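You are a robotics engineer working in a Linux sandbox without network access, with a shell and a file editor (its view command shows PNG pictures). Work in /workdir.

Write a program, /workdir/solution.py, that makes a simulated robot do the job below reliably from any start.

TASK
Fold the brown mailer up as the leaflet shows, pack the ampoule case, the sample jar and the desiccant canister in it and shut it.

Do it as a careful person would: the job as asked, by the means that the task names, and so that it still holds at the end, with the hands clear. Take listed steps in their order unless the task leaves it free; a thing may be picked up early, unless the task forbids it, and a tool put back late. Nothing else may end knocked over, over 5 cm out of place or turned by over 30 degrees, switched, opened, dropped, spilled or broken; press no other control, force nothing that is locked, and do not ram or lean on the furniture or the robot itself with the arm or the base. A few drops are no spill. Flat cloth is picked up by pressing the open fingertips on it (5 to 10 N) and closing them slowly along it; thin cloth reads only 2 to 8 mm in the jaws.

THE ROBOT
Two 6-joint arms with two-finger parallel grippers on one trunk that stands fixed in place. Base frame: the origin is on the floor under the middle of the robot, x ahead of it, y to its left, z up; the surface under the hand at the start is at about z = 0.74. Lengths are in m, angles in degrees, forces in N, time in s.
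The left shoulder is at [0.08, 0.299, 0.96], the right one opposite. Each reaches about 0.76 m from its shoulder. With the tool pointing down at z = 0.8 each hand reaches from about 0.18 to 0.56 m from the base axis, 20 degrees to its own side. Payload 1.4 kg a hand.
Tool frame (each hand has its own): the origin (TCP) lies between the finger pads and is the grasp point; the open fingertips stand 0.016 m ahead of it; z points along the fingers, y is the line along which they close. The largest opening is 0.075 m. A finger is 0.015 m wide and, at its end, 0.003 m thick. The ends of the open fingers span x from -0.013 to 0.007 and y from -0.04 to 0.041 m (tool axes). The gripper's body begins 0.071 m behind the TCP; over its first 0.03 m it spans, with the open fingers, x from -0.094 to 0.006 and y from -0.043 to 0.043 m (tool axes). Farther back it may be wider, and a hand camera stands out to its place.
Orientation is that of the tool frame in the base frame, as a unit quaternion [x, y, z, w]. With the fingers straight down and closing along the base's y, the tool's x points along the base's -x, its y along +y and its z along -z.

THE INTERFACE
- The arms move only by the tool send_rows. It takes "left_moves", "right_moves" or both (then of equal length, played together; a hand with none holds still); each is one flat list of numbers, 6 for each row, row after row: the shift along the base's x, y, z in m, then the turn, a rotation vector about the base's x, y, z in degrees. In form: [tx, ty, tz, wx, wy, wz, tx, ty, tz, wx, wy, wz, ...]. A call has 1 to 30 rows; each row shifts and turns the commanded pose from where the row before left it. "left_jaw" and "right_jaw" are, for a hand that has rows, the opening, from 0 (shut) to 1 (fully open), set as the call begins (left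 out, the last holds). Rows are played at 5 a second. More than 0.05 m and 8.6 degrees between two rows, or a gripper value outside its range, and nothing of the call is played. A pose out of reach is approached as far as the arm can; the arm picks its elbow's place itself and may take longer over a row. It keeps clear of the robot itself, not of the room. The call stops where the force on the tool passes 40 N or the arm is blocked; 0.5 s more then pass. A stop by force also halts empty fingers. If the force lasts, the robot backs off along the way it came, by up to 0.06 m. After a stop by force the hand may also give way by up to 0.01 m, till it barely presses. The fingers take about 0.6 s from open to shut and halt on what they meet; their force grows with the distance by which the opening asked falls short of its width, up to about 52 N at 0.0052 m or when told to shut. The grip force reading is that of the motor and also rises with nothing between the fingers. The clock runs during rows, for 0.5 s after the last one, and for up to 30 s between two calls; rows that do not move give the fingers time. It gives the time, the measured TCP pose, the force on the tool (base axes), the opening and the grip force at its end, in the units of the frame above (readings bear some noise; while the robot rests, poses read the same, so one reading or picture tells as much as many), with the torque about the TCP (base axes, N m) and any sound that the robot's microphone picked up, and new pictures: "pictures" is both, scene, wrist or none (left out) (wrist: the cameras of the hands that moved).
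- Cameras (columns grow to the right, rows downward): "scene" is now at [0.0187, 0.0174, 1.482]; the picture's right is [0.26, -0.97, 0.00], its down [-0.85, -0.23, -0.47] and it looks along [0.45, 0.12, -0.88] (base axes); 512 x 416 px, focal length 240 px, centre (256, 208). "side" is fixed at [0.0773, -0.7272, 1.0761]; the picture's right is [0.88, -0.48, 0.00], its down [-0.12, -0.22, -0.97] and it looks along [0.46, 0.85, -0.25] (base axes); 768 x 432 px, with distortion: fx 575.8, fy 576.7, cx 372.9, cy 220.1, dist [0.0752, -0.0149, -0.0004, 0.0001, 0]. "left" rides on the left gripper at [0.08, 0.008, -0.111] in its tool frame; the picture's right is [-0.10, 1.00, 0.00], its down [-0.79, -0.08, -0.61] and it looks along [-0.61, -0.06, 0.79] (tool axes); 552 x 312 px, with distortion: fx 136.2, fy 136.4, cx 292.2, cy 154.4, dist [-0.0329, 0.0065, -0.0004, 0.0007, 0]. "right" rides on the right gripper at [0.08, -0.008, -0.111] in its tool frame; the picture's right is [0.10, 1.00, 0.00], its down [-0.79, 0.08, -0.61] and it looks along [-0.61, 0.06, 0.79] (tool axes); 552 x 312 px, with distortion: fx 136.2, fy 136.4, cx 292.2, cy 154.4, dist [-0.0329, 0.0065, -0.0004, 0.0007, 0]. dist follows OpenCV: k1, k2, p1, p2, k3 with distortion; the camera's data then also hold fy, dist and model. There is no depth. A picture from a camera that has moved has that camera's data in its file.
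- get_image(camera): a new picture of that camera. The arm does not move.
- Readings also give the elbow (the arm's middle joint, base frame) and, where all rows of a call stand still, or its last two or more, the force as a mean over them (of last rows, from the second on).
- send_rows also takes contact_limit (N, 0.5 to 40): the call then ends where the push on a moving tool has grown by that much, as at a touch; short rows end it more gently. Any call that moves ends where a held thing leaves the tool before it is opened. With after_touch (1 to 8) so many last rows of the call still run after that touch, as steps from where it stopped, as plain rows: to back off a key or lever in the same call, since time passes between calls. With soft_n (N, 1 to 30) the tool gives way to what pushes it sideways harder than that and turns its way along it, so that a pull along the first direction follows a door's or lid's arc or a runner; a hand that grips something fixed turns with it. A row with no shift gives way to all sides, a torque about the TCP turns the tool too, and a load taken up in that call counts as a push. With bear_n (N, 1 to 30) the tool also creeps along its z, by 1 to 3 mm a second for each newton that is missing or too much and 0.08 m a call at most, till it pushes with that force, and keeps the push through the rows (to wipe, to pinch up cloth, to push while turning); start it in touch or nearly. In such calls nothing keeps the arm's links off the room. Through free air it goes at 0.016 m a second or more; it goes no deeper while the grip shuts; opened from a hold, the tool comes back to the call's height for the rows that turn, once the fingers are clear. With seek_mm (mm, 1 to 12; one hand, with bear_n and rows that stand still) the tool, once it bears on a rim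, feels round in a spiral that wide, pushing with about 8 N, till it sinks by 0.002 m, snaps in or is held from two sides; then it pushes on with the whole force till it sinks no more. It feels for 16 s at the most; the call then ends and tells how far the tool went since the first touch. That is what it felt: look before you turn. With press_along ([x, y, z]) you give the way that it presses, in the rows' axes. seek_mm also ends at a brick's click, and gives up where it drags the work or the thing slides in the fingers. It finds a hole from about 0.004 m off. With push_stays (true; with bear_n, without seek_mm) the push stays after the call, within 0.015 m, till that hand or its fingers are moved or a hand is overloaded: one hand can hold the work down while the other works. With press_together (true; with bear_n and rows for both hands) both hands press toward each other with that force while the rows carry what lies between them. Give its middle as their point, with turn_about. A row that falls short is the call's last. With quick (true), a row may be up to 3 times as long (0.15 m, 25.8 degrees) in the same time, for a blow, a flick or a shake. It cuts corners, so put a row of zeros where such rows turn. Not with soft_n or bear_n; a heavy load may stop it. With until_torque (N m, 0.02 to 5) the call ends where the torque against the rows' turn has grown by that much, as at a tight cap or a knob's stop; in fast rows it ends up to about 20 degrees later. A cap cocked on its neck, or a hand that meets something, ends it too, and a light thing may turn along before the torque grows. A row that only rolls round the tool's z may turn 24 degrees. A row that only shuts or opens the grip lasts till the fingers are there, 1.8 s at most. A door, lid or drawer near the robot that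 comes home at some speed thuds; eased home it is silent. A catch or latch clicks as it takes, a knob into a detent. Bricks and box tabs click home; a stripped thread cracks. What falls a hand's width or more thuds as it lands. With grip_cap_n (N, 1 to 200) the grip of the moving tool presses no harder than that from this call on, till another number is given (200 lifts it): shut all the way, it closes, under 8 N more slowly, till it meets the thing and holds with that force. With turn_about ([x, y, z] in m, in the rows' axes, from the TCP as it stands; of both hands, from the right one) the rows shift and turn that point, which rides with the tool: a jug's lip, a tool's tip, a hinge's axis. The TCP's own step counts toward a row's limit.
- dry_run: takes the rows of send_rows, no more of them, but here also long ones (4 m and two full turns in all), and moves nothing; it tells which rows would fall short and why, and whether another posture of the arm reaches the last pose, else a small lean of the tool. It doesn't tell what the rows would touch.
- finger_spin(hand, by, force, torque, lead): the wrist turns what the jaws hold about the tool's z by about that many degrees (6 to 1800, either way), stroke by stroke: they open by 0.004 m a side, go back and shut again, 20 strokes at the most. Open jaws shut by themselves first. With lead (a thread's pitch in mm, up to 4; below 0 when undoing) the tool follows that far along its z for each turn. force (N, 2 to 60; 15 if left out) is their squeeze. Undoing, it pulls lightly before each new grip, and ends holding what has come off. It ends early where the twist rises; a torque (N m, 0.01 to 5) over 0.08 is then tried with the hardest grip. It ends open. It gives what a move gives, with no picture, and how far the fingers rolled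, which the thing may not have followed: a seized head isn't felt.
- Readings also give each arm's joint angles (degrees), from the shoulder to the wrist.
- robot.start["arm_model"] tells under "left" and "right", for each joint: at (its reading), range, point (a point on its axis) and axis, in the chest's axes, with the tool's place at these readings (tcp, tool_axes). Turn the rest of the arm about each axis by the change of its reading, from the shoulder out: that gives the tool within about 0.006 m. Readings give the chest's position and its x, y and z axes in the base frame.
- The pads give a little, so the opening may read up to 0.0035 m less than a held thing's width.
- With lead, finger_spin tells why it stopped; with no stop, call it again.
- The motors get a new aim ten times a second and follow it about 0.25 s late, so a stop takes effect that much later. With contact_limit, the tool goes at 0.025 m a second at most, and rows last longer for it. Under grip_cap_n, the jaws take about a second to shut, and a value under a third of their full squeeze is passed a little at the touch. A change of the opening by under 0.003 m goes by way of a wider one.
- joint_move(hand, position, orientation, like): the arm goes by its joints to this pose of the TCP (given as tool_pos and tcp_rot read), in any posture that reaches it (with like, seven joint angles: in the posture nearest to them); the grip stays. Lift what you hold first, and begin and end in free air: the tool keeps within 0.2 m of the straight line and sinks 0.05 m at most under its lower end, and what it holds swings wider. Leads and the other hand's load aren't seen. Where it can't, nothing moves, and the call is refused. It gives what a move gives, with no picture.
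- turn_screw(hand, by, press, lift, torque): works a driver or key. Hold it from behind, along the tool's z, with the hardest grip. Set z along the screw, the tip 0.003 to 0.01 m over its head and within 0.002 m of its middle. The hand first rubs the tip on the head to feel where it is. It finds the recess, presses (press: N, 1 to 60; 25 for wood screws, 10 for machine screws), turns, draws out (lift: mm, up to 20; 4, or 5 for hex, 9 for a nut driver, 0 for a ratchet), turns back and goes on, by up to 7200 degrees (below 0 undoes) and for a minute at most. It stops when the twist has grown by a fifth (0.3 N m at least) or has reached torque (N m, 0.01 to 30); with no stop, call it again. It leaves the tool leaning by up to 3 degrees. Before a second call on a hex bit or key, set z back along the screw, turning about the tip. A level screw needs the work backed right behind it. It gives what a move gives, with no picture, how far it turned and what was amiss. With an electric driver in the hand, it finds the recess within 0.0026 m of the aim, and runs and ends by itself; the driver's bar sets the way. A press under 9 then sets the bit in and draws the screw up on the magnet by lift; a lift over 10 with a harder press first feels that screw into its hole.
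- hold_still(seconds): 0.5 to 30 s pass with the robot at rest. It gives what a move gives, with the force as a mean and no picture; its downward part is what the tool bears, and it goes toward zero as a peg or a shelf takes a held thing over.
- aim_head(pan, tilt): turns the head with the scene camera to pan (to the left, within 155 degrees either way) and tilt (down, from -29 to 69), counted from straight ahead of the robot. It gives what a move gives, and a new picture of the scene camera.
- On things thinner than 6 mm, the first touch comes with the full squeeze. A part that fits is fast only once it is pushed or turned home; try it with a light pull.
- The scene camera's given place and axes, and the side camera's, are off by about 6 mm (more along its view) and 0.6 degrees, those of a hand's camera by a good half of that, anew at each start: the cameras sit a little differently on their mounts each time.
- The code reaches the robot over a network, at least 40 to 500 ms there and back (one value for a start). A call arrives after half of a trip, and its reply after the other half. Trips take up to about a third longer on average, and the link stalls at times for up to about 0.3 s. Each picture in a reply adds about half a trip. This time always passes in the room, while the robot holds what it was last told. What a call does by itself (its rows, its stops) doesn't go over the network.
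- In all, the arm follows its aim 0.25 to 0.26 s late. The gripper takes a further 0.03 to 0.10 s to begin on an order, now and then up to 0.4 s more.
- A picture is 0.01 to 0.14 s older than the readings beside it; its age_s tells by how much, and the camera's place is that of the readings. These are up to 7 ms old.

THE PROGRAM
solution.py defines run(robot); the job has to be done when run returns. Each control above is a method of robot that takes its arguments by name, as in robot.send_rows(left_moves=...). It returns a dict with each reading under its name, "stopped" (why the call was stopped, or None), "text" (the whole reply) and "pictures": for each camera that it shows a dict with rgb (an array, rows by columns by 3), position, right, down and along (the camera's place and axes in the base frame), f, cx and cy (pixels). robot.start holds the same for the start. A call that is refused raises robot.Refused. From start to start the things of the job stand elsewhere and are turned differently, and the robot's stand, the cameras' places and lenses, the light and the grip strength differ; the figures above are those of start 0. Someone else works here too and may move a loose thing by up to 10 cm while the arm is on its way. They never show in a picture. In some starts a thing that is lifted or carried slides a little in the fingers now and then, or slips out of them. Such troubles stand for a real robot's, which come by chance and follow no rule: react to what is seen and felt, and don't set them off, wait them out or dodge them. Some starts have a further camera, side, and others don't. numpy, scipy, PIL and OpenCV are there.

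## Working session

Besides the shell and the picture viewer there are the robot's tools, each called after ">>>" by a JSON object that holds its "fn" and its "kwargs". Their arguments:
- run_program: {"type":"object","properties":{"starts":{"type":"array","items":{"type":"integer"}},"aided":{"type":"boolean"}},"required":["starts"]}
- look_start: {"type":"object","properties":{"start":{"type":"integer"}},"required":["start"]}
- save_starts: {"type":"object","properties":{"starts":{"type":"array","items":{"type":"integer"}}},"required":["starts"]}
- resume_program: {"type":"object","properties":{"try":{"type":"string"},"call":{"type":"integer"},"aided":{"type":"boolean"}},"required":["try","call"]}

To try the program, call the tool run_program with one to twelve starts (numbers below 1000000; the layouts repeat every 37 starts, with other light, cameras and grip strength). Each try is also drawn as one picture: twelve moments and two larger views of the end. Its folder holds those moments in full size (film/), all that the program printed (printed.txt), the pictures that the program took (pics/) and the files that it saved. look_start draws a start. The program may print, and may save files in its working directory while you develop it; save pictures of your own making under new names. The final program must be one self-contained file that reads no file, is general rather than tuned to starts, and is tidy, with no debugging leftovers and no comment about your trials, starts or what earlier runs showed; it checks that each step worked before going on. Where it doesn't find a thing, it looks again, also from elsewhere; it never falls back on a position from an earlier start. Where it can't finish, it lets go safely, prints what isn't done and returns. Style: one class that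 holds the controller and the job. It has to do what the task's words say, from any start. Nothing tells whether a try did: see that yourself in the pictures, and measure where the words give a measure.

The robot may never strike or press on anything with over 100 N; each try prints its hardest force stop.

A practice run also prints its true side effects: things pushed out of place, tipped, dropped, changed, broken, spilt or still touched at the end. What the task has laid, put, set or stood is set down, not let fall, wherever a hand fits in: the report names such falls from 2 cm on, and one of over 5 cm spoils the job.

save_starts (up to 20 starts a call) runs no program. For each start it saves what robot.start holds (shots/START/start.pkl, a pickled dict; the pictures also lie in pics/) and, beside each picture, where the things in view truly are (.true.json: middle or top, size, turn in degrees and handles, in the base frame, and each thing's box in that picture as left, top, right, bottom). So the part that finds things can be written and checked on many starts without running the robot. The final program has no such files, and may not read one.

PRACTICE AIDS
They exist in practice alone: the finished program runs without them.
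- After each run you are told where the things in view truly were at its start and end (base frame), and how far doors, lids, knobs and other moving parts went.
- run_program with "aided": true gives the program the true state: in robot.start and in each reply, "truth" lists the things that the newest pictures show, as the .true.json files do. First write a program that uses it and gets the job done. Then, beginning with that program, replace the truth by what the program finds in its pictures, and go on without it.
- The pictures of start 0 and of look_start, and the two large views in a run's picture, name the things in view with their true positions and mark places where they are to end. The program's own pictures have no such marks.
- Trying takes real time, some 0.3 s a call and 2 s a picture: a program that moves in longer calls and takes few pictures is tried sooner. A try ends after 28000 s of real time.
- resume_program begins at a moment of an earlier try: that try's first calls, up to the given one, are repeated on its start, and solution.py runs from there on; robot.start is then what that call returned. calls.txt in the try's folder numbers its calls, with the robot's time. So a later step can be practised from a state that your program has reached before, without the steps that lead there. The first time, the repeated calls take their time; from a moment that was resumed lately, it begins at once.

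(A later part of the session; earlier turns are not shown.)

```bash
cd /workdir && cat p6.py; cat exp.py; cat old/stub.py; cat l.sh
```

```text
    # ------------------------------------------------------------ the front and back walls
    # For these the mailer lies across: the right hand works from the lid's side, the left from the front wall's.

    def lift_end(self):
        """Lift the lid's end by friction on its edge, so far that it stays up and a finger fits under it."""
        hinge, radius, upright = hinge_at((LINE, 115.2, 0), (0, 1, 0)), 155.8, leaning(0)

        def edge(out, up, inward=0, down=0):
            return apply(hinge, (radius + out, up, 0)), upright, (0, -inward, -down)

        for _ in range(5):
            self.go('right', [edge(7, 14), edge(6, 4), edge(6, 0, 0, 1.5), edge(2, 0, 0, 1.5), edge(-1, 0, 2, 2),
                              edge(-1, 0, 9, 2)], 10, jaw=0, braced=True)
            self.go('right', [edge(-1, 1, 9)] + [around(hinge, a, radius - 1, upright, 0, min(a / 14, 1.2), 9)
                                                 for a in (6, 15, 28, 40, 50)], braced=True)
            x, y, _ = self.where('right', hinge)
            angle, reached = atand(y, x), np.hypot(x, y)
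            if abs(reached - radius) < 12:
                down = ((1, reached, 4.5), (0.7, radius - 1, 4.5), (0.4, radius - 1, 3), (0.3, radius + 2, 0))
                self.go('right', [around(hinge, angle * t, r, upright, grip=grip) for t, r, grip in down]
                        + [edge(12, 25)], braced=True)
                return
            self.go('right', [around(hinge, angle, radius + 13, upright), edge(12, 30)], braced=True)
        raise RuntimeError('the fingers slip off the end of the lid')

    def clear_of_plate(self, point, matrix, force=FREE):
        """A waypoint of the leaning right hand, turned as far as its wrist needs to pass the robot's plate."""
        turned = [rot((0, 0, angle)) @ matrix for angle in range(0, 21, 5)]
        return point, next((m for m in turned if self.reaches('right', self.at(point, m)[0])), matrix), force

    def lean_in(self, waypoints, step=35):
        self.go('right', [self.clear_of_plate(*waypoint) for waypoint in waypoints], step)

    def face_lid(self, lean, holding_spot, holding_lean, force):
        """Hold the mailer down at a spot with the left hand, and bring the right one before the lid's end."""
        self.fly({'left': self.at(*on_line(holding_spot, 75, holding_lean))[0],
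                  'right': self.at(*self.clear_of_plate(*on_line(285, 50, lean)))[0]}, 90, jaw=0)
        self.press('left', (LINE, holding_spot, CARD), leaning(holding_lean), force)

    def under_lid(self, *holding):
        """Bring a finger under the lid's end."""
        flat = apply(self.frame('tuck'), (0, 268, 0))[2] < 16
        self.face_lid(0 if flat else 55, *holding)
        if flat:
            self.lift_end()
        self.lean_in([on_line(v, z, 55) for v, z in ((283, 15), (272, 7), (250, 8))], 15)

    def crease_front(self):
        """Break the front crease by swinging all else up about it."""
        self.under_lid(-72, -25, 20)
        hinge = hinge_at((LINE, -54, 1.5), (0, 1, 0))
        up = ((6, 301), (15, 294), (25, 284), (35, 277), (45, 273), (55, 270), (66, 268), (75, 268))
        down = ((55, 272), (40, 280), (26, 292), (16, 305), (10, 340))
        self.lean_in([around(hinge, a, r, leaning(55), 4, 0.7) for a, r in up])
        self.lean_in([around(hinge, a, r, leaning(55), 4) for a, r in down], 45)
        self.release(['left'])
        self.expect({'front': 16, 'lid': 14})
        self.creased.add('front')

    def overfold(self, hand, wall, angle, v, matrix):
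        """Fold a wall in until its ears give way, so that it springs back no farther than upright."""
        self.bend(hand, wall, angle, 130, (LINE, v), matrix)
        spot = (LINE, v + 2 * np.sign(v))
        self.go(hand, [self.behind(wall, 140, spot, matrix, 10)], 15, braced=True)
        for force in (22, 24, 26, 28) if wall == 'front' else (26, 27, 28, 29):
            self.go(hand, [self.behind(wall, 147, spot, matrix, force)], 15, braced=True)
            self.wait(8)
            if self.felt(hand, wall, 147) > 158:
                break
        self.wait(5)
        spot = (LINE, 100 * np.sign(v))
        self.go(hand, [self.behind(wall, a, spot, matrix, max(a - 85, 0) / 12) for a in (130, 110, 90, 72)],
                braced=True)
        self.expect({wall: 92, f'left {wall} ear': -44, f'right {wall} ear': -44})

    def fold_front(self):
        if self.crease('front') < 9 and 'front' not in self.creased:
            return self.crease_front()
        self.creased.discard('front')
        self.fly({'right': self.at(*on_line(50, 70, 45))[0], 'left': self.at(*on_line(-130, 40, -52))[0]}, 90, jaw=0)
        self.press('right', (LINE, 16, CARD), leaning(45), 18)
        self.go('left', [on_line(-122, 14, -52), on_line(-112, 6, -52),
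                         around(hinge_at((LINE, -54, 1.5), (0, -1, 0)), 18, 46, leaning(-52), 4)], 15)
        self.overfold('left', 'front', 15, -103, leaning(-52))
        self.go('left', [on_line(-85, 80, -52)])
        self.release(['right'])

    def fold_back(self):
        """Crease the lid, so that a finger gets under it; lift the back wall by it, then fold that from behind."""
        if self.crease('back') < 28:
            self.under_lid(-22, -3, 15)
            lid, back = (hinge_at((LINE, v, 1.5), (0, 1, 0)) for v in (112, 54))
            self.lean_in([around(lid, a, 140, leaning(55), 4, 1) for a in (10, 25, 45, 65, 85, 100)], 40)
            self.go('right', [around(lid, a, 134, leaning(55), 4) for a in (80, 60, 42, 26)] + [on_line(200, 25, 55)])
            self.go('right', [on_line(168, 18, 55)]
                    + [around(back, a, 106, leaning(55), 0, 2) for a in (22, 35, 50, 62, 72)]
                    + [around(back, a, 106, leaning(55)) for a in (55, 38, 22)], 25, braced=True)
        else:
            self.face_lid(55, -22, -3, 15)
            self.go('right', [on_line(200, 25, 55)])
        self.go('right', [on_line(v, z, 55) for v, z in ((145, 15), (110, 13), (100, 17))])
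        self.overfold('right', 'back', 25, 106, leaning(55))
        self.lean_in([on_line(v, z, 55) for v, z in ((110, 25), (250, 30), (290, 60))])
        self.release(['left'], 80)
        self.expect({'lid': -46})

    def expect(self, creases):
        for name, angle in creases.items():
            self.assume(name, angle, 4)

    def look(self, *guesses):
        self.stand_by()
        self.inspect(*guesses)

    def raise_walls(self):
        def look_at(wall, flat, others):
            ears = [f'{hand} {wall} ear' for hand in HANDS]
            self.look({wall: (45, 105), **dict.fromkeys(ears, (-60, 5)), **others},
                      {wall: (0, 45), **dict.fromkeys(ears, (-5, 5)), **others, **flat})

        self.until('the front wall', lambda: self.crease('front') > 82, self.fold_front,
                   lambda: look_at('front', {}, {'lid': (-5, 45), 'back': (-5, 20)}), 6)
        self.until('the back wall', lambda: self.crease('back') > 85.5, self.fold_back,
                   lambda: look_at('back', {'lid': (-5, 45)},
                                   {'lid': (-70, 45), 'tuck': (-15, 20), 'front': (70, 100)}),
                   enough=lambda: self.crease('back') > 80)

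    def carry(self):
        """Hold the mailer by its front wall and take it toward where it lies straight, as far as one grasp allows."""
        box, end, options = self.box(), on_table(self.straight), []
        path = [blend(box, end, t) for t in np.linspace(0, 1, 11)]
        for hand in sorted(HANDS, key=lambda h: stretch(h, apply(box, (0, -54, 0)))):
            for u, heading, pitch in [(u, h, p) for p in (0, 25) for u in (35, -35, 62, -62) for h in (0, 180)]:
                grasp = pose(apply(self.frame('front'), (u, -90, 1.5)),
                             rot((90 - self.crease('front'), 0, 0)) @ attitude(heading, pitch))
                good = [self.reaches(hand, frame @ grasp) and self.reaches(hand, frame @ grasp @ pose((0, 0, -50)), 20)
                        for frame in path]
                own_side = SIDE[hand] * box[1, 1] < 0.5
                options.append(((good + [False]).index(False), own_side, -len(options), hand, grasp))
        count, _, _, hand, grasp = max(options)
        if count < 2:
            raise RuntimeError('the front wall is out of reach')
        self.park([OTHER[hand]])
        self.hop(hand, *way(grasp @ pose((0, 0, -45)))[:2], 90, jaw=30)
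        self.go(hand, [way(grasp)], 15)
        self.pinch([hand])
        held = inv(self.tip(hand)) @ box
        self.move({hand: [(frame @ grasp, FREE) for frame in path[1:count]]}, 20)
        self.assume_at(self.tip(hand) @ held)
        self.grip([hand], 30)
        self.release([hand], 45)

    def pinch(self, hands):
        """Shut the jaws on one thickness of card."""
        self.grip(hands, 0)
        if not all(1 < self.gap(hand) < 5 for hand in hands):
            raise RuntimeError('the fingers did not meet the card')

    def is_at(self, goal, shift, turn):
        return norm(self.x[BOX][:2] - goal[:2]) < shift and abs(wrap(self.x[BOX][2] - goal[2])) < turn

    def straighten(self, shift=12, turn=4):
        """Carry the mailer to where it lies straight, unless it is that near already."""
        self.until('turning the mailer', lambda: self.is_at(self.straight, shift, turn), self.carry, self.look, 4)

    # ------------------------------------------------------------ the ears and the sides
    # From here on the lid points away from the robot, and each hand works on its own side, where u has the sign s.

    def hold_floor(self, hand, v=0, force=15):
        """Hold the floor down for the other hand; moving toward the front wall, the fingers stand it upright."""
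        u, matrix = -42 * SIDE[hand], attitude(90, 22, -15 * SIDE[hand])
        self.hop(hand, (u, 0, 70), matrix, 100, jaw=0)
        self.go(hand, [((u, v / 6, 14), matrix), ((u, v, 13), matrix)], 20)
        self.go(hand, [((u, v, 6), matrix), ((u, v, 6), matrix, (0, 0, -force))], 10)

    def leave_floor(self, hand):
        tip = inv(self.box()) @ self.aim[hand][0]
        middle = pose((tip[0, 3], -4, 20), tip[:3, :3])
        self.go(hand, [way(tip), way(shifted(tip, (0, 0, 8))), way(middle), way(shifted(middle, (0, 0, 75)))])

    def fold_ear(self, hand, wall):
        """Push an ear right round against its wall, so that it springs back to about square."""
        s, name = -SIDE[hand], f'{hand} {wall} ear'
        angle, spot = self.crease(name), (123 * s, 79 if wall == 'back' else -79)
        if wall == 'front':
            matrix = attitude(90 + 20 * s, 25, 6 * s)
            start = self.behind(name, min(angle, 0) - 25, spot, matrix)[0]
            self.hop(hand, start + (0, -10, 60), matrix, 80, jaw=0)
            self.go(hand, [(start, matrix)], 20)
            angle = self.bend(hand, name, min(angle, 0), 20, spot, matrix, 33)
            matrix = attitude(90 + 35 * s, 25, 30 * s)
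        else:
            angle, matrix = 0, attitude(90, 25, 52 * s)
            self.hop(hand, (175 * s, 0, 60), matrix, 60, jaw=0)
            self.go(hand, [((165 * s, 112, 45), matrix)])
            self.go(hand, [((140 * s, 112, 24), matrix), ((116 * s, 112, 18), matrix),
                           ((118 * s, 85, 20), matrix, (0, -1, 0)), self.behind(name, 0, spot, matrix, 1.5)], 20)
        angle = self.bend(hand, name, angle, 165, spot, matrix, 40)
        self.wait(5)
        back = [self.behind(name, a, spot, matrix, max(a - 90, 0) / 35) for a in (130, 105, 80, 65)]
        self.go(hand, back, 15)
        self.go(hand, [(back[-1][0] + (40 * s, 0, 20), matrix)], 25)
        self.expect({name: 0.58 * angle})

    def open_ears(self, hand):
        return [wall for wall in WALLS if self.crease(f'{hand} {wall} ear') < 76]

    def fold_ears(self, hand):
        self.hold_floor(OTHER[hand], -29, 17)
        for wall in self.open_ears(hand):
            self.fold_ear(hand, wall)
        self.leave_floor(OTHER[hand])

    def ear_grasp(self, hand, wall, angle):
        """The grasp that holds an ear square to its wall, and the wall at that angle."""
        s, t, name = -SIDE[hand], 1 if wall == 'back' else -1, f'{hand} {wall} ear'
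        point = apply(self.frame(name, {wall: angle, name: 90}), (s * (118 + 2 * t), 82 * t, 1.5))
        return pose(point, rot((t * (angle - 90), 0, 0)) @ attitude(90, 28 if wall == 'back' else 15))

    def square_ear(self, hand, wall):
        """Take hold of an ear, and by it set its wall upright."""
        grasp = self.ear_grasp(hand, wall, self.crease(wall))
        self.hop(hand, grasp[:3, 3] + (0, 0, 48), grasp[:3, :3], 78, jaw=34)
        self.go(hand, [way(grasp)], 15)
        self.pinch([hand])
        self.go(hand, [way(self.ear_grasp(hand, wall, 93), (0, 0, -2))], 10, rest=3)
        self.go(hand, [way(self.ear_grasp(hand, wall, 90))], 10)
        self.expect({wall: 90, f'{hand} {wall} ear': 90})

    def leave_ear(self, hand):
        self.grip([hand], 24)
        self.release([hand], 50)

    def crease_side(self, hand):
        """Square a side's ears, then break its crease by tipping the mailer over it."""
        s = -SIDE[hand]
        self.hold_floor(OTHER[hand])
        self.square_ear(hand, 'front')
        self.leave_ear(hand)
        self.square_ear(hand, 'back')
        self.leave_floor(OTHER[hand])
        if self.crease(hand + ' outer') < 14:
            self.park([OTHER[hand]])
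            for wall_angle, tilts, rest in ((93, (14, 28, 42, 55), 8), (90, (42, 28, 14, 0), 0)):
                grasp = self.ear_grasp(hand, 'back', wall_angle)
                self.go(hand, [way(about(np.array([93.3 * s, 0, 1.5]), (0, s * a, 0)) @ grasp, (0, 0, -1.5))
                               for a in tilts], 20, rest=rest)
            self.expect({hand + ' outer': 26})
        self.leave_ear(hand)

    def straddle(self, hand, outer, rim, inner, lean, gap=None, reach=40, push=2.8, hug=0):
        """A waypoint with the upper fingertip on the inner wall, and the gap that lays the lower one on the outer."""
        s, angles = -SIDE[hand], {hand + ' outer': outer, hand + ' rim': rim, hand + ' inner': inner}
        inside, outside = self.frame(hand + ' inner', angles), self.frame(hand + ' outer', angles)
        upper, line = apply(inside, (s * (158 + reach), 0, 0)), np.array([-s * cosd(lean), 0, sind(lean)])
        gap = gap or apply(inv(outside), upper)[2] / (line @ outside[:3, 2])
        return (upper - line * gap / 2, attitude(90, 15, s * lean), push * inside[:3, 2] + hug * outside[:3, 2]), gap

    def roll_side(self, hand):
        """Raise a side, and roll its inner wall over the ears."""
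        s, angle = -SIDE[hand], self.crease(hand + ' outer')
        hinge, matrix = hinge_at((93.3 * s, 0, 1.5), (s, 0, 0)), attitude(90, 15, 35 * s)
        if self.crease(hand + ' rim') + self.crease(hand + ' inner') < 40:
            start = around(hinge, np.clip(angle - 12, 5, 28), 112, matrix, 4)
            self.hop(hand, start[0] + (24 * s, 0, 25), matrix, 85, jaw=0)
< truncated lines 266-331 >
...hand, spot, matrix, 4)
        if self.where(hand)[2] < 54:
            raise RuntimeError(f'the {hand} hand has missed the rim')
        self.press(hand, spot, matrix, force, SIDE[hand] * inward, ())

    def lock_side(self, hand):
        """Roll a side over, and press on its rim until both tabs are heard to click."""
        if not self.locked and min(map(self.crease, WALLS)) < 84 and 'walls' not in self.creased:
            self.creased.add('walls')
            return self.crease_side(OTHER[hand])
        self.creased.discard('walls')
        if self.crease(hand + ' outer') < 80 or hand + ' rim' in self.creased:
            self.hold_floor(OTHER[hand])
            self.squeeze_side(hand)
            self.leave_floor(OTHER[hand])
        if self.clicks < 2:
            self.creased.add(hand + ' rim')
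            self.press_rim(hand, 0, attitude(90 - 45 * SIDE[hand], 12), 22, 1.2)
            self.release([hand])

    def look_at_side(self, hand):
        outer, rim, inner = (f'{hand} {part}' for part in ('outer', 'rim', 'inner'))
        walls = {} if self.locked or self.clicks else dict.fromkeys(WALLS, (60, 91))
        shapes = [{outer: (85, 90), rim: (84, 88), inner: (92, 96), **walls},
                  {outer: (25, 80), rim: (40, 60), inner: (20, 90), **walls},
                  {outer: (15, 60), rim: (0, 30), inner: (0, 10), **walls}]
        self.look(*shapes[:1 if self.clicks >= 2 else 3])
        if self.clicks >= 2:
            self.locked.add(hand)
            self.expect({rim: 85, inner: 95})
        elif self.crease(outer) < 80:
            self.clicks = 0

    def close_sides(self):
        def look_at_ears(hand):
            self.look({**{f'{hand} {wall} ear': (-60, 100) for wall in WALLS},
                       **dict.fromkeys(WALLS, (55, 93)), 'lid': (-70, -20)})

        for hand in HANDS[::-1]:
            self.until(f'the {hand} ears', lambda: not self.open_ears(hand), lambda: self.fold_ears(hand),
                       lambda: look_at_ears(hand))
        for hand in HANDS[::-1]:
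            self.straighten(20, 8)
            self.until(f'the {hand} side', lambda: self.crease(hand + ' outer') > 14, lambda: self.crease_side(hand),
                       lambda: self.look({hand + ' outer': (0, 40), **dict.fromkeys(WALLS, (55, 91))}))
        for hand in HANDS[::-1]:
            self.straighten(20, 8)
            self.clicks = 0
            self.until(f'locking the {hand} side', lambda: hand in self.locked, lambda: self.lock_side(hand),
                       lambda: self.look_at_side(hand), 5)

    # ------------------------------------------------------------ the lid

    def wing_grasp(self, hand, angle, out=22):
        s, name = -SIDE[hand], hand + ' wing'
        edgeways = np.array([[0, 0, -s], [-1, 0, 0], [0, s, 0]])
        return self.frame(name, {name: angle}) @ pose((s * (82 + out), 176.2, 1.5), edgeways)

    def crease_wings(self):
        """Take both wings and turn each in beyond square, while the other hand steadies the lid."""
        inward = self.frame('lid')[:3, 2]
        found = {h: np.clip(self.crease(h + ' wing'), 0, 55) for h in HANDS}

        def beside(hand, out):
            return (self.wing_grasp(hand, found[hand], out)[:3, 3] - 3 * inward,
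                    self.wing_grasp(hand, max(found[hand], 24))[:3, :3])

        self.fly({h: self.at(*beside(h, 72))[0] for h in HANDS}, 130, jaw=44)
        self.both(lambda h: [beside(h, 24)], 15)
        self.both(lambda h: [way(self.wing_grasp(h, max(found[h], 24)))], 4, jaw=0)
        for hand in HANDS:
            self.assume(hand + ' wing', found[hand], 25)
        self.pinch(HANDS)
        for right, left in (((24, 110), (24, 50)), ((110, 50), (50, 110)), ((50, 55), (110, 55))):
            turns = dict(left=left, right=right)
            self.both(lambda h: [way(self.wing_grasp(h, a)) for a in np.linspace(*turns[h], 5)[1:]],
                      rest=8 * (max(right[1], left[1]) > 90))
        self.pinch(HANDS)
        self.grip(HANDS, 30, 2)
        self.both(lambda h: [way(self.wing_grasp(h, 55, 65))])
        self.expect({h + ' wing': 55 for h in HANDS})

    def pinch_wing(self, hand):
        """Squeeze a wing flat against the lid, so that it springs back to about square."""
        s, name, slant = -SIDE[hand], hand + ' wing', self.wing_grasp(hand, 20)[:3, :3]

        def astride(angle, gap, push=0, away=0, radius=30):
            point = apply(self.frame(name, {name: angle}), (s * (82 + radius), 176, 0)) - s * slant[:, 1] * gap / 2
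            return point + (s * away, 0, 0), slant @ rot((0, -10, 0)), (-s * push, 0, 0)

        angle = min(self.crease(name), 90)
        self.hold_rim(OTHER[hand])
        self.hop(hand, *astride(angle, 48, away=45)[:2], 100, jaw=48)
        self.go(hand, [astride(angle, 48, away=8)], 12)
        self.assume(name, angle, 20)
        offset = self.follow(hand, [astride(a, 48, push) for a, push in ((angle + 12, 2), (100, 3.2), (122, 3.5))])
        for angle, gap, push in ((140, 36, 4), (155, 24, 3)):
            self.follow(hand, [astride(angle, gap, push)], offset, jaw=gap)
        self.grip([hand], 0, 15, grip_cap_n=15)
        squeezed = 4.5 < self.gap(hand) < 20
        self.go(hand, [astride(110, 75, radius=62)], 8, jaw=75, grip_cap_n=200, rest=2)
        self.go(hand, [astride(110, 75, away=75, radius=62)], 20)
        self.release([OTHER[hand]])
        if squeezed:
            self.expect({name: 98})
            self.creased.add(name)

    def likely(self, name):
        """The range of angles that a wing may have by what has been done to it."""
        spread = 2 + 2 * np.sqrt(self.cov[INDEX[name], INDEX[name]])
        return np.clip(self.crease(name) + np.array((-spread, spread)), 0, 104)

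    def fold_wings(self):
        def look():
            self.look({**{h + ' wing': self.likely(h + ' wing') for h in HANDS}, 'lid': (-70, -15)})
            self.straighten(24, 8)

        self.straighten(24, 8)
        self.until('creasing the wings', lambda: min(self.crease(h + ' wing') for h in HANDS) > 35,
                   self.crease_wings, look)
        for hand in HANDS:
            self.until(f'the {hand} wing', lambda: hand + ' wing' in self.creased and self.crease(hand + ' wing') > 82,
                       lambda: self.pinch_wing(hand), look, 4)

    def hold_rim(self, hand):
        """Hold the mailer down by the side of that hand, unless the hand does so already."""
        if not self.aim[hand][1].any():
            self.press_rim(hand, -10, attitude(90, 10, -24 * SIDE[hand]), 27, 3)

    def lower_lid(self):
        """Push the lid shut once, its tuck still straight, so that it stays leaning over the mailer."""
        def behind(angle, push=0):
            lean = np.interp(angle, (-10, 70), (75, 35))
            return self.behind('tuck', angle, (58, 238), attitude(90, 20, lean), push, 'lid')

        self.hold_rim('left')
        angle = self.crease('lid')
        point, matrix, _ = behind(angle - 8)
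        self.hop('right', point + (45, 0, 0), matrix, 130, jaw=0)
        self.go('right', [(point, matrix)], 20)
        self.go('right', [behind(a, np.interp(a, (angle, 40, 88), (0.5, 1.5, 2))) for a in np.linspace(angle, 88, 8)],
                18, braced=True, rest=10)
        self.go('right', [behind(70, 0.5), behind(50), behind(30), (behind(30)[0] + (50, 0, 10), behind(30)[1])], 20)
        self.expect({'lid': 50})

    def fold_tuck(self):
        """Take the tuck and fold it down, raising the lid as it goes."""
        def grasp(back, lid, tuck, out=28):
            return way(self.frame('tuck', {'back': back, 'lid': lid, 'tuck': tuck})
                       @ pose((28, 216.8 + out, 1.5), rot((0, 0, -38)) @ np.array([[1, 0, 0], [0, 0, -1], [0, 1, 0]])))

        self.hold_rim('left')
        start = self.crease('back'), self.crease('lid'), min(self.crease('tuck'), 78 - self.crease('lid'))
        folded, eased = (90, -20, 104), (90, 14, 60)
        self.hop('right', *grasp(*start, 75)[:2], 170, jaw=50 + (self.crease('tuck') - start[2]).clip(0, 25))
        self.go('right', [grasp(*start)], 15)
        self.pinch(['right'])
        self.go('right', [grasp(*angles) for angles in np.linspace(start, folded, 8)[1:]], 15, braced=True)
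        self.creased.add('tuck')
        self.wait(12)
        self.go('right', [grasp(*angles) for angles in np.linspace(folded, eased, 5)[1:]], 15, braced=True)
        self.pinch(['right'])
        self.grip(['right'], 50, 2)
        self.go('right', [grasp(*eased, 75)])
        self.expect({'back': 83, 'lid': 13, 'tuck': 58})

    def tuck_in(self):
        """Push the tuck against the wings, lead its end in behind the front wall and press the lid shut."""
        def on_tuck(lid, tuck, lean, gap, torques=(0, 0), off=0):
            flap, cover = (self.frame(name, {'lid': lid, 'tuck': tuck}) for name in ('tuck', 'lid'))
            point, roll = apply(flap, (8, 254.8, -off)), rot((lean, 0, 0))
            levers = np.cross((1, 0, 0), point - apply(cover, [(8, 112.2, 1.5), (8, 216.8, 1.5)]))
            return point + roll[:, 1] * gap / 2, roll @ attitude(180, 32), np.linalg.pinv(levers) @ torques

        def on_lid(lid, lean, gap, push):
            cover, roll = self.frame('lid', {'lid': lid}), rot((lean, 0, 0))
            return apply(cover, (8, 181.8, 0)) - roll[:, 1] * gap / 2, roll @ attitude(180, 32), push * cover[:3, 2]

        def check_grip():
            if self.gap('right') > 54 or self.now['right_finger_force'] < 1:
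                raise RuntimeError('the fingers do not hold the tuck against the wings')

        self.hop('right', *on_tuck(13, 58, 42, 58, off=18)[:2], 190, jaw=58)
        self.go('right', [on_tuck(13, 58, 42, 58), on_tuck(32, 60, 42, 58, (50, 30))], 8)
        folding = ((47, 63, 40, 90), (50, 80, 33, 150), (51, 98, 24, 190), (51, 112, 14, 220))
        gain = np.array((0, 0.6, 0.6))                        # along the crease the finger sticks, and is left to
        offset = self.follow('right', [on_tuck(lid, tuck, lean, 58, (100, torque))
                                       for lid, tuck, lean, torque in folding], gain=gain)
        self.follow('right', [on_tuck(52, 113, 13, 46, (100, 220))], offset, jaw=46)
        self.grip(['right'], 31, 7, grip_cap_n=8)            # no narrower, or the tuck is forced between the wings
        check_grip()
        gap = self.gap('right')
        self.follow('right', [on_tuck(lid, 115, lid - 40, gap, (120, 120)) for lid in (60, 68, 75)], offset, gain)
        check_grip()
        gap += 6
        self.go('right', [on_lid(73, 28, gap, 3)], 8, jaw=gap, grip_cap_n=200, braced=True)
        self.go('right', [on_lid(76, 16, gap, 3.5), on_lid(81, 6, gap, 4)], 8, braced=True)
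        self.go('right', [on_lid(87, -3, gap, 5), on_lid(87, -3, gap, 9)], 6, braced=True)
        self.leave_lid()

    def press_lid(self):
        """Press home a lid whose tuck is behind the front wall."""
        def on_lid(lid, push):
            cover = self.frame('lid', {'lid': lid})
            return apply(cover, (8, 190, -4)), attitude(180, 32), push * cover[:3, 2]

        self.hold_rim('left')
        self.hop('right', *on_lid(self.crease('lid') - 15, 0)[:2], 140, jaw=0)
        self.go('right', [on_lid(self.crease('lid'), 0), on_lid(87, 5), on_lid(87, 10)], 6, braced=True)
        self.leave_lid()

    def leave_lid(self):
        self.wait(12)
        self.release(['right'], 70)
        self.release(['left'])
        self.expect({'back': 86, 'lid': 95, 'tuck': 82})

    def look_at_lid(self, *guesses):
        """Look at the mailer, with the left hand going on holding it if it does."""
        self.stand_by([hand for hand in HANDS if not self.aim[hand][1].any()], 190)
        self.inspect(*guesses)

    def shut_lid(self):
        def tucked():
            return self.crease('lid') > 68 and self.crease('tuck') > 70

        def step():
            if tucked():
                self.press_lid()
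            elif self.crease('lid') + self.crease('tuck') < 28:
                self.lower_lid()
            else:
                self.fold_tuck()
                self.tuck_in()

        def check():
            if 'tuck' in self.creased:
                self.look_at_lid({'lid': (5, 75), 'tuck': (35, 70)}, {'lid': (70, 97), 'tuck': (80, 100)})
            else:
                self.look_at_lid({'lid': (-70, 70), 'tuck': (-10, 20)})

        self.clear_sides()
        self.until('shutting the lid', lambda: tucked() and self.crease('lid') + self.crease('back') > 174,
                   step, check, 8)

    # ------------------------------------------------------------ the job

    def stages(self):
        return [('finding the things', self.survey),
                ('clearing the bench', self.clear_bench),
                ('laying out the blank', self.lay_out),
                ('raising the front and back walls', self.raise_walls),
                ('turning the mailer', self.straighten),
                ('folding in the ears and locking the sides', self.close_sides),
                ('packing the things', self.pack),
                ('folding the wings', self.fold_wings),
                ('shutting the lid', self.shut_lid)]

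    def work(self):
        stages = self.stages()
        try:
            while stages:
                stages[0][1]()
                stages.pop(0)
            print('The mailer is folded, packed and shut.')
        except (RuntimeError, self.robot.Refused) as trouble:
            print(f'Gave up: {trouble}. Not done: {", ".join(name for name, _ in stages)}.')
        try:
            if stages:
                self.let_go()
            self.park(HANDS)
        except (RuntimeError, self.robot.Refused) as trouble:
            print(f'The hands could not be taken clear: {trouble}.')


def run(robot):
    Packer(robot).work()
from dev import *
class Exp(Dev):
    def clear_sides(s):
        if int(s.robot.start['left_tool_pos'][0]*1e4)%3==0:
            s.say('-- TEST push out')
            for n,u in(('sample jar',-64),('ampoule case',66)):
                s.find(n,[s.shoot(c) for c in CAMERAS],s.things[n]); s.draw_along(n,u); s.look()
        super().clear_sides()
RESUME=[]
import os,sys; os.environ['OMP_NUM_THREADS']=os.environ['OPENBLAS_NUM_THREADS']='1'; sys.path.insert(0,'/workdir')
import traceback,pickle
import dev,exp
def run(robot):
    cls,state=exp.Exp,None
    if robot.start['time']>1:
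        def far(c):
            l=pickle.load(open('/workdir/'+c[0],'rb'))['last']
            return abs(l['time']-robot.start['time'])/100+sum(abs(a-b)*20 for h in dev.HANDS for a,b in zip(l[h+'_tool_pos'],robot.start[h+'_tool_pos']))
        state,cls=min(exp.RESUME,key=far); state='/workdir/'+state
    P=cls(robot,state)
    try: P.work()
    except dev.Stop: pass
    except Exception: P.say(traceback.format_exc()[-900:])
    P.done()
W=${W:-150} sh lg.sh "$@" | sed 's/ jar=[^ ]*//; s/ can=[^ ]*//; s/ cas=[^ ]*//'
```

```bash
cd /workdir && sed -n 262,335p p6.py; sed -n 265,282p p4.py; sed -n 1,65p p5.py
```

```text
        hinge, matrix = hinge_at((93.3 * s, 0, 1.5), (s, 0, 0)), attitude(90, 15, 35 * s)
        if self.crease(hand + ' rim') + self.crease(hand + ' inner') < 40:
            start = around(hinge, np.clip(angle - 12, 5, 28), 112, matrix, 4)
            self.hop(hand, start[0] + (24 * s, 0, 25), matrix, 85, jaw=0)
            rising = ((min(angle, 40), 108), (45, 104), (65, 101), (80, 98), (88, 96))
            self.go(hand, [(start[0] + (24 * s, 0, 0), matrix), start]
                    + [around(hinge, a, r, matrix, 4, 1.3) for a, r in rising], 25, braced=True)
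            for gap in (19, 38, 56):
                self.go(hand, [self.straddle(hand, 88, 4, 2, 38, gap + 6 * (gap < 50), 32, 1.5)[0]],
                        15, jaw=gap, braced=True)
            stages = ((20, 42, 36, 0), (35, 42, 39, 0), (50, 42, 42, 0), (66, 34, 43, 1), (82, 24, 44, 2))
            self.go(hand, [self.straddle(hand, 90, rim, 12, lean, 56.5, reach, hug=hug)[0]
                           for rim, lean, reach, hug in stages], 15, braced=True)
        else:
            matrix, half = attitude(90, 15, 42 * s), 37.5 * np.array([-s * cosd(42), 0, sind(42)])
            lower = [around(hinge, a, r, matrix, push=push) for a, r, push in
                     ((angle - 14, 80, 0), (angle - 6, 60, 0), ((angle + 90) / 2, 46, 2), (90, 34, 3))]
            self.hop(hand, lower[0][0] + half + (10 * s, 0, 25), matrix, 110, jaw=75)
            self.go(hand, [(point + half, matrix, force) for point, _, force in lower], 15, braced=True)
            self.go(hand, [self.straddle(hand, 90, 82, 12, 24, 56, 44, hug=2)[0]], 10, jaw=56, braced=True)
        for inner, lean in ((28, 15), (48, 8)):
            waypoint, gap = self.straddle(hand, 90, 96, inner, lean, reach=47, push=3, hug=2)
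            self.go(hand, [waypoint], 10, jaw=gap, braced=True)
            self.wait(5)

    def squeeze_side(self, hand):
        """Squeeze the double wall and draw it down, so that its tabs find their slots."""
        s, height = -SIDE[hand], 11

        def astride(gap, z, outward=0, down=0):
            return (s * (94.8 - gap / 2), 0, z), attitude(90, 12), (s * outward, 0, -down)

        if self.crease(hand + ' outer') < 80:
            self.roll_side(hand)
        else:
            self.hop(hand, *astride(18, 85)[:2], 100, jaw=36)
            self.go(hand, [astride(18, 50), astride(22, 30)], 12)
        self.go(hand, [astride(36, 14, -2, 2), astride(26, height, 0, 1)], 8, jaw=36, braced=True)
        for _ in range(2):
            miss = 11 - self.where(hand)[2]
            if abs(miss) > 2.5:
                height += miss
                self.go(hand, [astride(26, height, 0, 1)], 8, braced=True)
        for force in (26, 36):
            self.grip([hand], 0, 7, grip_cap_n=force)
            if self.gap(hand) < 10.5:
                break
        thickness = self.gap(hand) + PAD_GIVE * self.now[hand + '_finger_force']
        for bite in (1.3, 0.7):                               # so lightly that the fingers slide down
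            if self.clicks < 2:
                self.grip([hand], thickness - bite, 4, grip_cap_n=200)
                start = astride(10, min(self.where(hand)[2], 10))
                self.go(hand, [start, astride(10, 4, 3, 10), astride(10, 4, 3, 21)], 8, rest=4)
                self.go(hand, [astride(10, self.where(hand)[2], 0, 2)], 8)
        self.grip([hand], 30, grip_cap_n=200)
        self.release([hand], 70)
        self.expect({hand + ' outer': 90, hand + ' rim': 86, hand + ' inner': 94})
        self.expect({f'{hand} {wall} ear': 90 for wall in WALLS})

    def press_rim(self, hand, v, matrix, force, inward):
        """Touch a rim lightly until the fingers are on its middle; then press, a little inward lest the mailer tip."""
        middle = -SIDE[hand] * (89.5 - 4 * abs(matrix[2, 1]))
        spot = np.array([middle, v, 61.5])
        self.hop(hand, spot + (0, 0, 28), matrix, 100, jaw=0)
        self.press(hand, spot, matrix, 4)
        for _ in range(2):
            miss = middle - self.where(hand)[0]
            if abs(miss) > 2.5:
                spot[0] += np.clip(0.7 * miss, -4, 4)
                self.press(hand, spot, matrix, 4)
        if self.where(hand)[2] < 54:
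            raise RuntimeError(f'the {hand} hand has missed the rim')
        self.press(hand, spot, matrix, force, SIDE[hand] * inward, ())

        for _ in range(4):
            tip = inv(self.box() @ self.frame(name, {name: angle})) @ self.tip(hand)
            angle += atand(tip[2, 3] + self.standoff(name, tip[:2, 3], tip[:3, :3]), radius_of(name, tip[:2, 3]))
        return angle

    def bend(self, hand, name, angle, goal, spot, matrix, stride=25):
        """Push a panel round its crease in strides, each with the force that the last one showed to be needed."""
        needed, extra = SPRING * LENGTH[name] / radius_of(name, spot), 0
        for _ in range(int((goal - angle) / stride) + 5):
            aim = min(angle + stride, goal + 2)
            self.go(hand, [self.behind(name, a, spot, matrix, needed + extra) for a in np.linspace(angle, aim, 4)[1:]],
                    15, braced=True)
            angle = self.felt(hand, name, aim)
            extra = np.clip(self.effort(hand) @ self.frame(name, {name: angle})[:3, 2] - needed, -1.5, 12)
            if angle > goal - 3:
                break
        return angle


    # ------------------------------------------------------------ getting ready

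    def survey(self):
        """Find the blank and the things, get to know the arms, and choose where to work."""
        self.park(HANDS)
        self.now = self.robot.aim_head(pan=0, tilt=62)
        self.search(self.shoot('scene'))
        self.inspect(cameras=['scene'], spread=14)
        self.calibrate()
        self.look_round(THINGS)
        self.inspect()
        self.map_bench([self.shoot(camera) for camera in CAMERAS])
        self.choose_places()

    def calibrate(self):
        """Learn each arm's errors by looking at its own fingers and at the blank, in several postures."""
        looks = dict.fromkeys(HANDS, 0)
        for aside, height, heading, pitch, lean, gap in 2 * POSTURES:
            x, y = np.clip(apply(self.box(), MIDDLE)[:2], (370, -20), (440, 100))
            self.fly({h: pose((x, y + aside * SIDE[h], TABLE + height),
                              attitude(-heading * SIDE[h], pitch, -lean * SIDE[h])) for h in HANDS},
                     60, gap, pictures='both')
            if not self.fit_card(self.shoot('scene')):
                self.inspect(cameras=['scene'])
            for hand in HANDS:
                picture = self.shoot(hand)
                self.fit_fingers(picture)
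                looks[hand] += self.fit_card(picture)
            if min(looks.values()) >= 3:
                return
        raise RuntimeError("the hands' cameras do not make out the blank")

    def look_round(self, names):
        """Look for things all over the bench: with the head, and then with the hands from place to place."""
        self.park(HANDS, pictures='both')
        scores = {name: self.find(name, [self.shoot('scene')]) for name in names}
        for x, y, heading in OUTLOOKS:
            unsure = [name for name in names if scores[name] < SURE]
            if unsure:
                self.fly({h: pose((x, y * SIDE[h], TABLE + 200), attitude(heading * SIDE[h])) for h in HANDS},
                         200, pictures='both')
                pictures = [self.shoot(camera) for camera in CAMERAS]
                scores.update({name: self.find(name, pictures, to_beat=scores[name]) for name in unsure})
        for name in names:
            if scores[name] <= LIKELY:
                raise RuntimeError(f'the {name} is nowhere to be seen')

    def locate(self, name):
        """Find a thing again, first about where it was."""
        if self.find(name, [self.shoot(camera) for camera in CAMERAS], self.things[name]) <= LIKELY:
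            self.look_round([name])

    def lack(self, chart, frames, points, wanted):
        """By how much a chart falls short of what is wanted, at the worst of these points in any of these frames."""
        return max(wanted - self.charted(chart, [apply(frame, points) for frame in frames]).min(), 0)

    def elbow_room(self, spheres):
        return (self.charted(self.room, spheres) - spheres[:, 3]).min()

    def sliding(self, goal):
        """Frames on the blank's way to a place: it is shifted first, and then turned about its middle."""
        start, end = self.box() @ pose(MIDDLE), on_table(goal) @ pose(MIDDLE)
        shift = (end - start)[:3, 3]
        between = shifted(start, shift)
```

```bash
cd /workdir && cat dev.py; cat ed.py; W=170 sh l.sh 087 160 335 365
```

```text
import os,sys,pickle,time,traceback,re,numpy as np,cv2
from job import *
import job
np.set_printoptions(precision=1,suppress=True,linewidth=220)
TN={'front wall':'front','back wall':'back','lid':'lid','tuck flap':'tuck'}
for h in HANDS: TN.update({h+' front ear':h+' front ear',h+' back ear':h+' back ear',h+' lid wing':h+' wing',h+' outer wall':h+' outer',h+' wall top':h+' rim',h+' inner wall':h+' inner'})
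I=lambda v:','.join('%d'%round(a) for a in v)
def short(n): w=n.split(); return n if len(w)==1 else w[0][0].upper()+(''.join(a[0] for a in w[1:]) if len(w)>2 else w[1][:3])
def truth_of(T):
    A={};B=None;C={}
    for t in T:
        if t['name']=='brown mailer': B=np.array([t['centre'][0]*1e3,t['centre'][1]*1e3,t['yaw'],t['tilt']])
        elif t['name'] in THINGS: C[t['name']]=np.r_[np.array(t['centre'])*1e3-(0,0,740),t['yaw'],t['tilt']]
        elif 'now' in t and t['name'][13:] in TN: A[TN[t['name'][13:]]]=t['now']
    for t in T:
        w=t['name'].split()[-2:]
        if w[-1]=='ear' and w[0] not in A and B is not None:
            a=np.array(t['axis'])*np.sign(t['axis'][2]+1e-9)
            if a[2]>.03: A[w[0]]=atand(a[2],(a@rot((0,0,B[2])))[1]*(1 if w[0]=='back' else -1))
    return B,A,C
def overlay(P,pic,k=2,x=None):
    im=cv2.resize(np.ascontiguousarray(pic['rgb'][...,::-1]),None,fx=k,fy=k,interpolation=cv2.INTER_CUBIC)
    for p in P.card_edges(pic,P.x if x is None else x)[0]: cv2.circle(im,tuple(np.round((p+0.5)*k-0.5).astype(int).tolist()),1,(255,0,255),-1)
    return im
SKIP=('go','follow','attempt','both','hop','fly','move','<lambda>','press','bear_down','lean_in','release','bend','park','stand_by','look','grip','pinch','send','wait','<listcomp>','<genexpr>','shoot','until')
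def caller():
    f=sys._getframe(2); via=''
    while f.f_code.co_name in SKIP:
        if f.f_code.co_name in('press','release','bend','park','stand_by','fly','pinch'): via=f.f_code.co_name
        f=f.f_back
    return f.f_code.co_name+('/'+via if via else '')
class Tap:
    def __init__(s,r,n=0): s.r=r; s.start=r.start; s.log=[]; s.n=n; s.Refused=getattr(r,'Refused',Exception); s.truth=r.start.get('truth',[])
    def __getattr__(s,name):
        def f(**k):
            r=getattr(s.r,name)(**k); s.n+=name!='dry_run'; s.log.append((s.n,name,k,{a:b for a,b in r.items() if a!='pictures'}))
            if r.get('truth'): s.truth=r['truth']
            return r
        return f
class Stop(Exception): pass
class Dev(Packer):
    only=None; stop=None
    def __init__(s,robot,state=None):
        if state: s.robot=Tap(robot); s.now=robot.start
        else: super().__init__(Tap(robot)); s.true={}; s.shown={}
        s.f=open('out.txt','w'); s.data=[]; s.cpu=time.process_time()
        if state:
            d=pickle.load(open(state,'rb')); s.robot.n=d.pop('n'); last=d.pop('last'); s.tried=[]; s.__dict__.update(d); s.shown={}; s.creased=s.creased if isinstance(s.creased,set) else set()
            for h in HANDS:
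                new=s.read(h); s.now=last; old=s.read(h); s.now=robot.start
                if norm((new-old)[:3,3])>2:
                    dq=inverse(h,new)[0]-inverse(h,old)[0]; s.sent[h]=forward(h,inverse(h,s.sent[h])[0]+dq)[0]; s.angles[h]=s.angles[h]+dq; s.aim[h]=(s.tip(h),s.aim[h][1]); s.say('RESYNC',h,I((new-old)[:3,3]))
        job.print=s.shout
    def shout(s,*a): s.say('!!',*a); print(*a)
    def state(s): return dict({k:v for k,v in s.__dict__.items() if k not in('robot','now','f','data','cpu')},n=s.robot.n,last={k:v for k,v in s.now.items() if k!='pictures'})
    def save(s): pickle.dump(s.state(),open('st%d.pkl'%s.robot.n,'wb'))
    def say(s,*a): print(*a,file=s.f,flush=True)
    def tr(s):
        B,A,C=truth_of(s.robot.truth); s.true.update(A)
        A={short(k):'%.0f'%(round(v)+0) for k,v in sorted(A.items())}
        if B is not None: A['M']='%d,%d,%d/%d'%tuple(B)
        for k,v in C.items(): A[k.split()[1][:3]]='%d,%d,%d,%d/%d'%tuple(v)
        out=' '.join(k+'='+v for k,v in A.items() if s.shown.get(k,'0')!=v); s.shown.update(A); return out
    def send(s,rows,jaws,**o):
        why=super().send(rows,jaws,**o)
        if why: s.say(s.robot.n,'STOP',caller(),why[:170])
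        for l in s.now['text'].split('\n'):
            if any(w in l for w in('heard','short by','meet')): s.say(s.robot.n,'  ',l[:150])
        return why
    def move(s,paths,*a,**o):
        w=caller(); B=inv(s.box())
        try: super().move(paths,*a,**o)
        finally:
            free=w.split('/')[-1] in('park','stand_by','fly','release'); t=s.tr()
            e={h:(B@s.tip(h)-B@paths[h][-1][0])[:3,3] for h in paths}
            if not free or t or max(map(norm,e.values()))>8:
                s.say(s.robot.n,w,*['%s %s e%s F%s%s'%(h[0].upper(),I((B@s.tip(h))[:3,3]),I(e[h]),I(s.effort(h)),' g%.0f'%s.gap(h) if s.gap(h)>.5 else '') for h in paths],t)
    def grip(s,hands,gap,*a,**o):
        w=caller()
        try: super().grip(hands,gap,*a,**o)
        finally: s.say(s.robot.n,w,'grip',*['%.1f/%.0fN'%(s.gap(h),s.now[h+'_finger_force']) for h in hands],s.tr())
    def keep(s,kind,pics,**k):
        B,A,C=truth_of(s.robot.truth); s.true.update(A)
        s.data.append(dict(kind=kind,n=s.robot.n,pics=[{a:b for a,b in p.items() if a not in('tone','brown','light')} for p in pics],x=s.x.copy(),cov=s.cov.copy(),mount=s.mount,B=B,true=dict(s.true),fresh=set(A),C=C,things=dict(s.things),now={a:b for a,b in s.now.items() if a!='pictures'},**k))
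    def inspect(s,*guesses,cameras=CAMERAS,spread=4):
        doubts=list(dict.fromkeys(k for g in guesses for k in g))
        s.keep('inspect',[s.shoot(c) for c in cameras],doubts=doubts,guesses=guesses,spread=spread); s.fits=[]; t=time.process_time()
        try: super().inspect(*guesses,cameras=cameras,spread=spread)
        finally:
            B,A,C=truth_of(s.robot.truth)
            s.say(s.robot.n,'SEE',I(s.x[BOX]),'' if B is None else 'err '+I(np.r_[s.x[BOX][:2]-B[:2],wrap(s.x[BOX][2]-B[2])]),*['%s=%.0f%s'%(short(k),s.crease(k),'(%.0f)'%A[k] if k in A else '') for k in doubts],*s.fits,'%.1fs'%(time.process_time()-t),s.tr()); s.fits=None
    def fit_card(s,p):
        if s.__dict__.get('fits') is None: s.keep('fit',[p])
        ok=super().fit_card(p); t=p['name'][0]+'!'*(not ok)
        if s.__dict__.get('fits') is None: s.say(s.robot.n,'fit',t,I(s.x[BOX]))
        else: s.fits.append(t)
        return ok
    def search(s,*a,**k): super().search(*a,**k); s.say(s.robot.n,'SEARCH',I(s.x[BOX]))
    def spot(s,*a): r=super().spot(*a); s.scores.append('%s%.2f'%(a[0]['name'][0],r[0])); return r
    def find(s,name,pictures,near=None,to_beat=LIKELY):
        s.keep('find',pictures,name=name,near=near); s.scores=[]; r=super().find(name,pictures,near,to_beat); ok=r>to_beat; C=truth_of(s.robot.truth)[2]
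        s.say(s.robot.n,'find',name.split()[1],*s.scores,*([I(s.things[name])] if ok else ['NOT']),*(['err',I(np.r_[s.things[name][:2]-C[name][:2],(s.things[name][2]-C[name][3]+90)%180-90 if 'case' in name else []])] if ok and name in C else [])); return r
    def settle(s,hands):
        a=s.adrift&set(hands); super().settle(hands)
        if a: s.say(s.robot.n,'settle',*[h[0]+' '+I((s.read(h)-s.sent[h])[:3,3]) for h in a],s.now['stopped'] or '')
    def choose_places(s): super().choose_places(); s.say('PLACES',s.across,s.straight)
    def until(s,what,done,step,check,*a,**k):
        def go():
            s.save(); s.say('--',what,'call',s.robot.n,'t=%.0f cpu=%.0f'%(s.now['time'],time.process_time()-s.cpu))
            if s.stop and s.stop in what: raise Stop
            step()
        super().until(what,done,go,check,*a,**k)
    def stages(s):
        def wrapped(i,f):
            def g(): s.save(); s.say('== stage',i,'call',s.robot.n,'t=%.0f'%s.now['time']); f()
            return g
        return [(n,wrapped(i,f)) for i,(n,f) in enumerate(super().stages()) if s.only is None or i in s.only]
    def done(s):
        s.save(); s.say('END call',s.robot.n,'t=%.0f cpu=%.0f'%(s.now['time'],time.process_time()-s.cpu),s.tr()); s.f.close()
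        pickle.dump(s.robot.log,open('log.pkl','wb')); pickle.dump(s.data,open('data.pkl','wb'))
def revive(d,cls=Packer):
    """a Packer in the state of a kept record, and its pictures"""
    P=cls.__new__(cls); P.x=d['x'].copy(); P.cov=d['cov'].copy(); P.mount=d['mount']; P.things=dict(d['things']); P.now=dict(d['now'],pictures={p['name']:p for p in d['pics']})
    P.tip=lambda h:P.tool(h,inverse(h,P.read(h))[0],P.x)@TIP
    return P,[P.shoot(p['name']) for p in d['pics']]
def sub(f,a,b,n=1):
    s=open(f).read(); assert s.count(a)>=1,(f,a); assert n==0 or s.count(a)==1,('many',f,a); open(f,'w').write(s.replace(a,b))
def between(f,a,b,new):
    s=open(f).read(); i=s.index(a); j=s.index(b,i) if b else len(s); open(f,'w').write(s[:i]+new+s[j:])
335 set_down L -39,11,6 e-2,-3,-3 F0,0,-2 g35
336 set_down L -36,12,7 e1,-2,-2 F-1,0,1 g35
337 set_down grip 52.6/0N
338 set_down L -42,17,118 e-5,-7,-3 F-1,-2,4 g53 
339 find jar s0.25 l0.87 r0.58 499,-8,9 err 16,0
340 pack/stand_by L -172,-12,127 e-1,0,-3 F0,-1,2 g53 R 169,-19,130 e-1,-3,0 F0,0,0 g46 front=91
340 SEE 464,-36,-89 err -6,9,1 s l r 0.4s 
== stage 7 call 340 t=818
-- creasing the wings call 340 t=818 cpu=23
341 STOP crease_wings/fly row 13 (left hand): the arm was blocked
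341 crease_wings/fly L -153,85,130 e1,-24,34 F0,0,0 g43 R 154,100,123 e0,-9,27 F0,0,0 g44 
!! Setback with creasing the wings: row 13 (left hand): the arm was blocked
342 let_go L -153,85,130 e0,0,0 F0,0,0 g43 
344 let_go/release L -162,61,142 e30,-14,-8 F-10,0,5 g43 
345 let_go R 153,100,125 e0,0,2 F0,0,0 g44 
347 let_go/release R 195,91,150 e1,1,9 F0,0,0 g44 
350 settle l 0,0,-1 r -1,-1,-2 
353 SEE 464,-37,-89 err -6,8,1 Lwin=1(0) Rwin=0(0) lid=-53 s l r 0.5s 
-- creasing the wings call 353 t=836 cpu=23
354 STOP crease_wings/fly row 15 (left hand): the arm was blocked
354 crease_wings/fly L -155,87,131 e-1,-22,36 F0,0,0 g43 R 154,106,114 e0,-4,20 F0,0,0 g44 
!! Setback with creasing the wings: row 15 (left hand): the arm was blocked
355 let_go L -155,87,131 e0,0,0 F0,0,0 g43 
357 let_go/release L -165,62,142 e28,-15,-11 F-9,0,6 g43 
358 let_go R 153,111,126 e0,5,11 F0,-1,-1 g44 
360 let_go/release R 197,102,149 e3,7,19 F-1,0,-2 g44 
361 fold_wings/stand_by L -175,-15,126 e-3,-3,-4 F0,-1,3 g43 R 171,-10,148 e1,6,18 F-1,2,-8 g44 
363 settle l 0,0,-1 r 0,0,-1 
```

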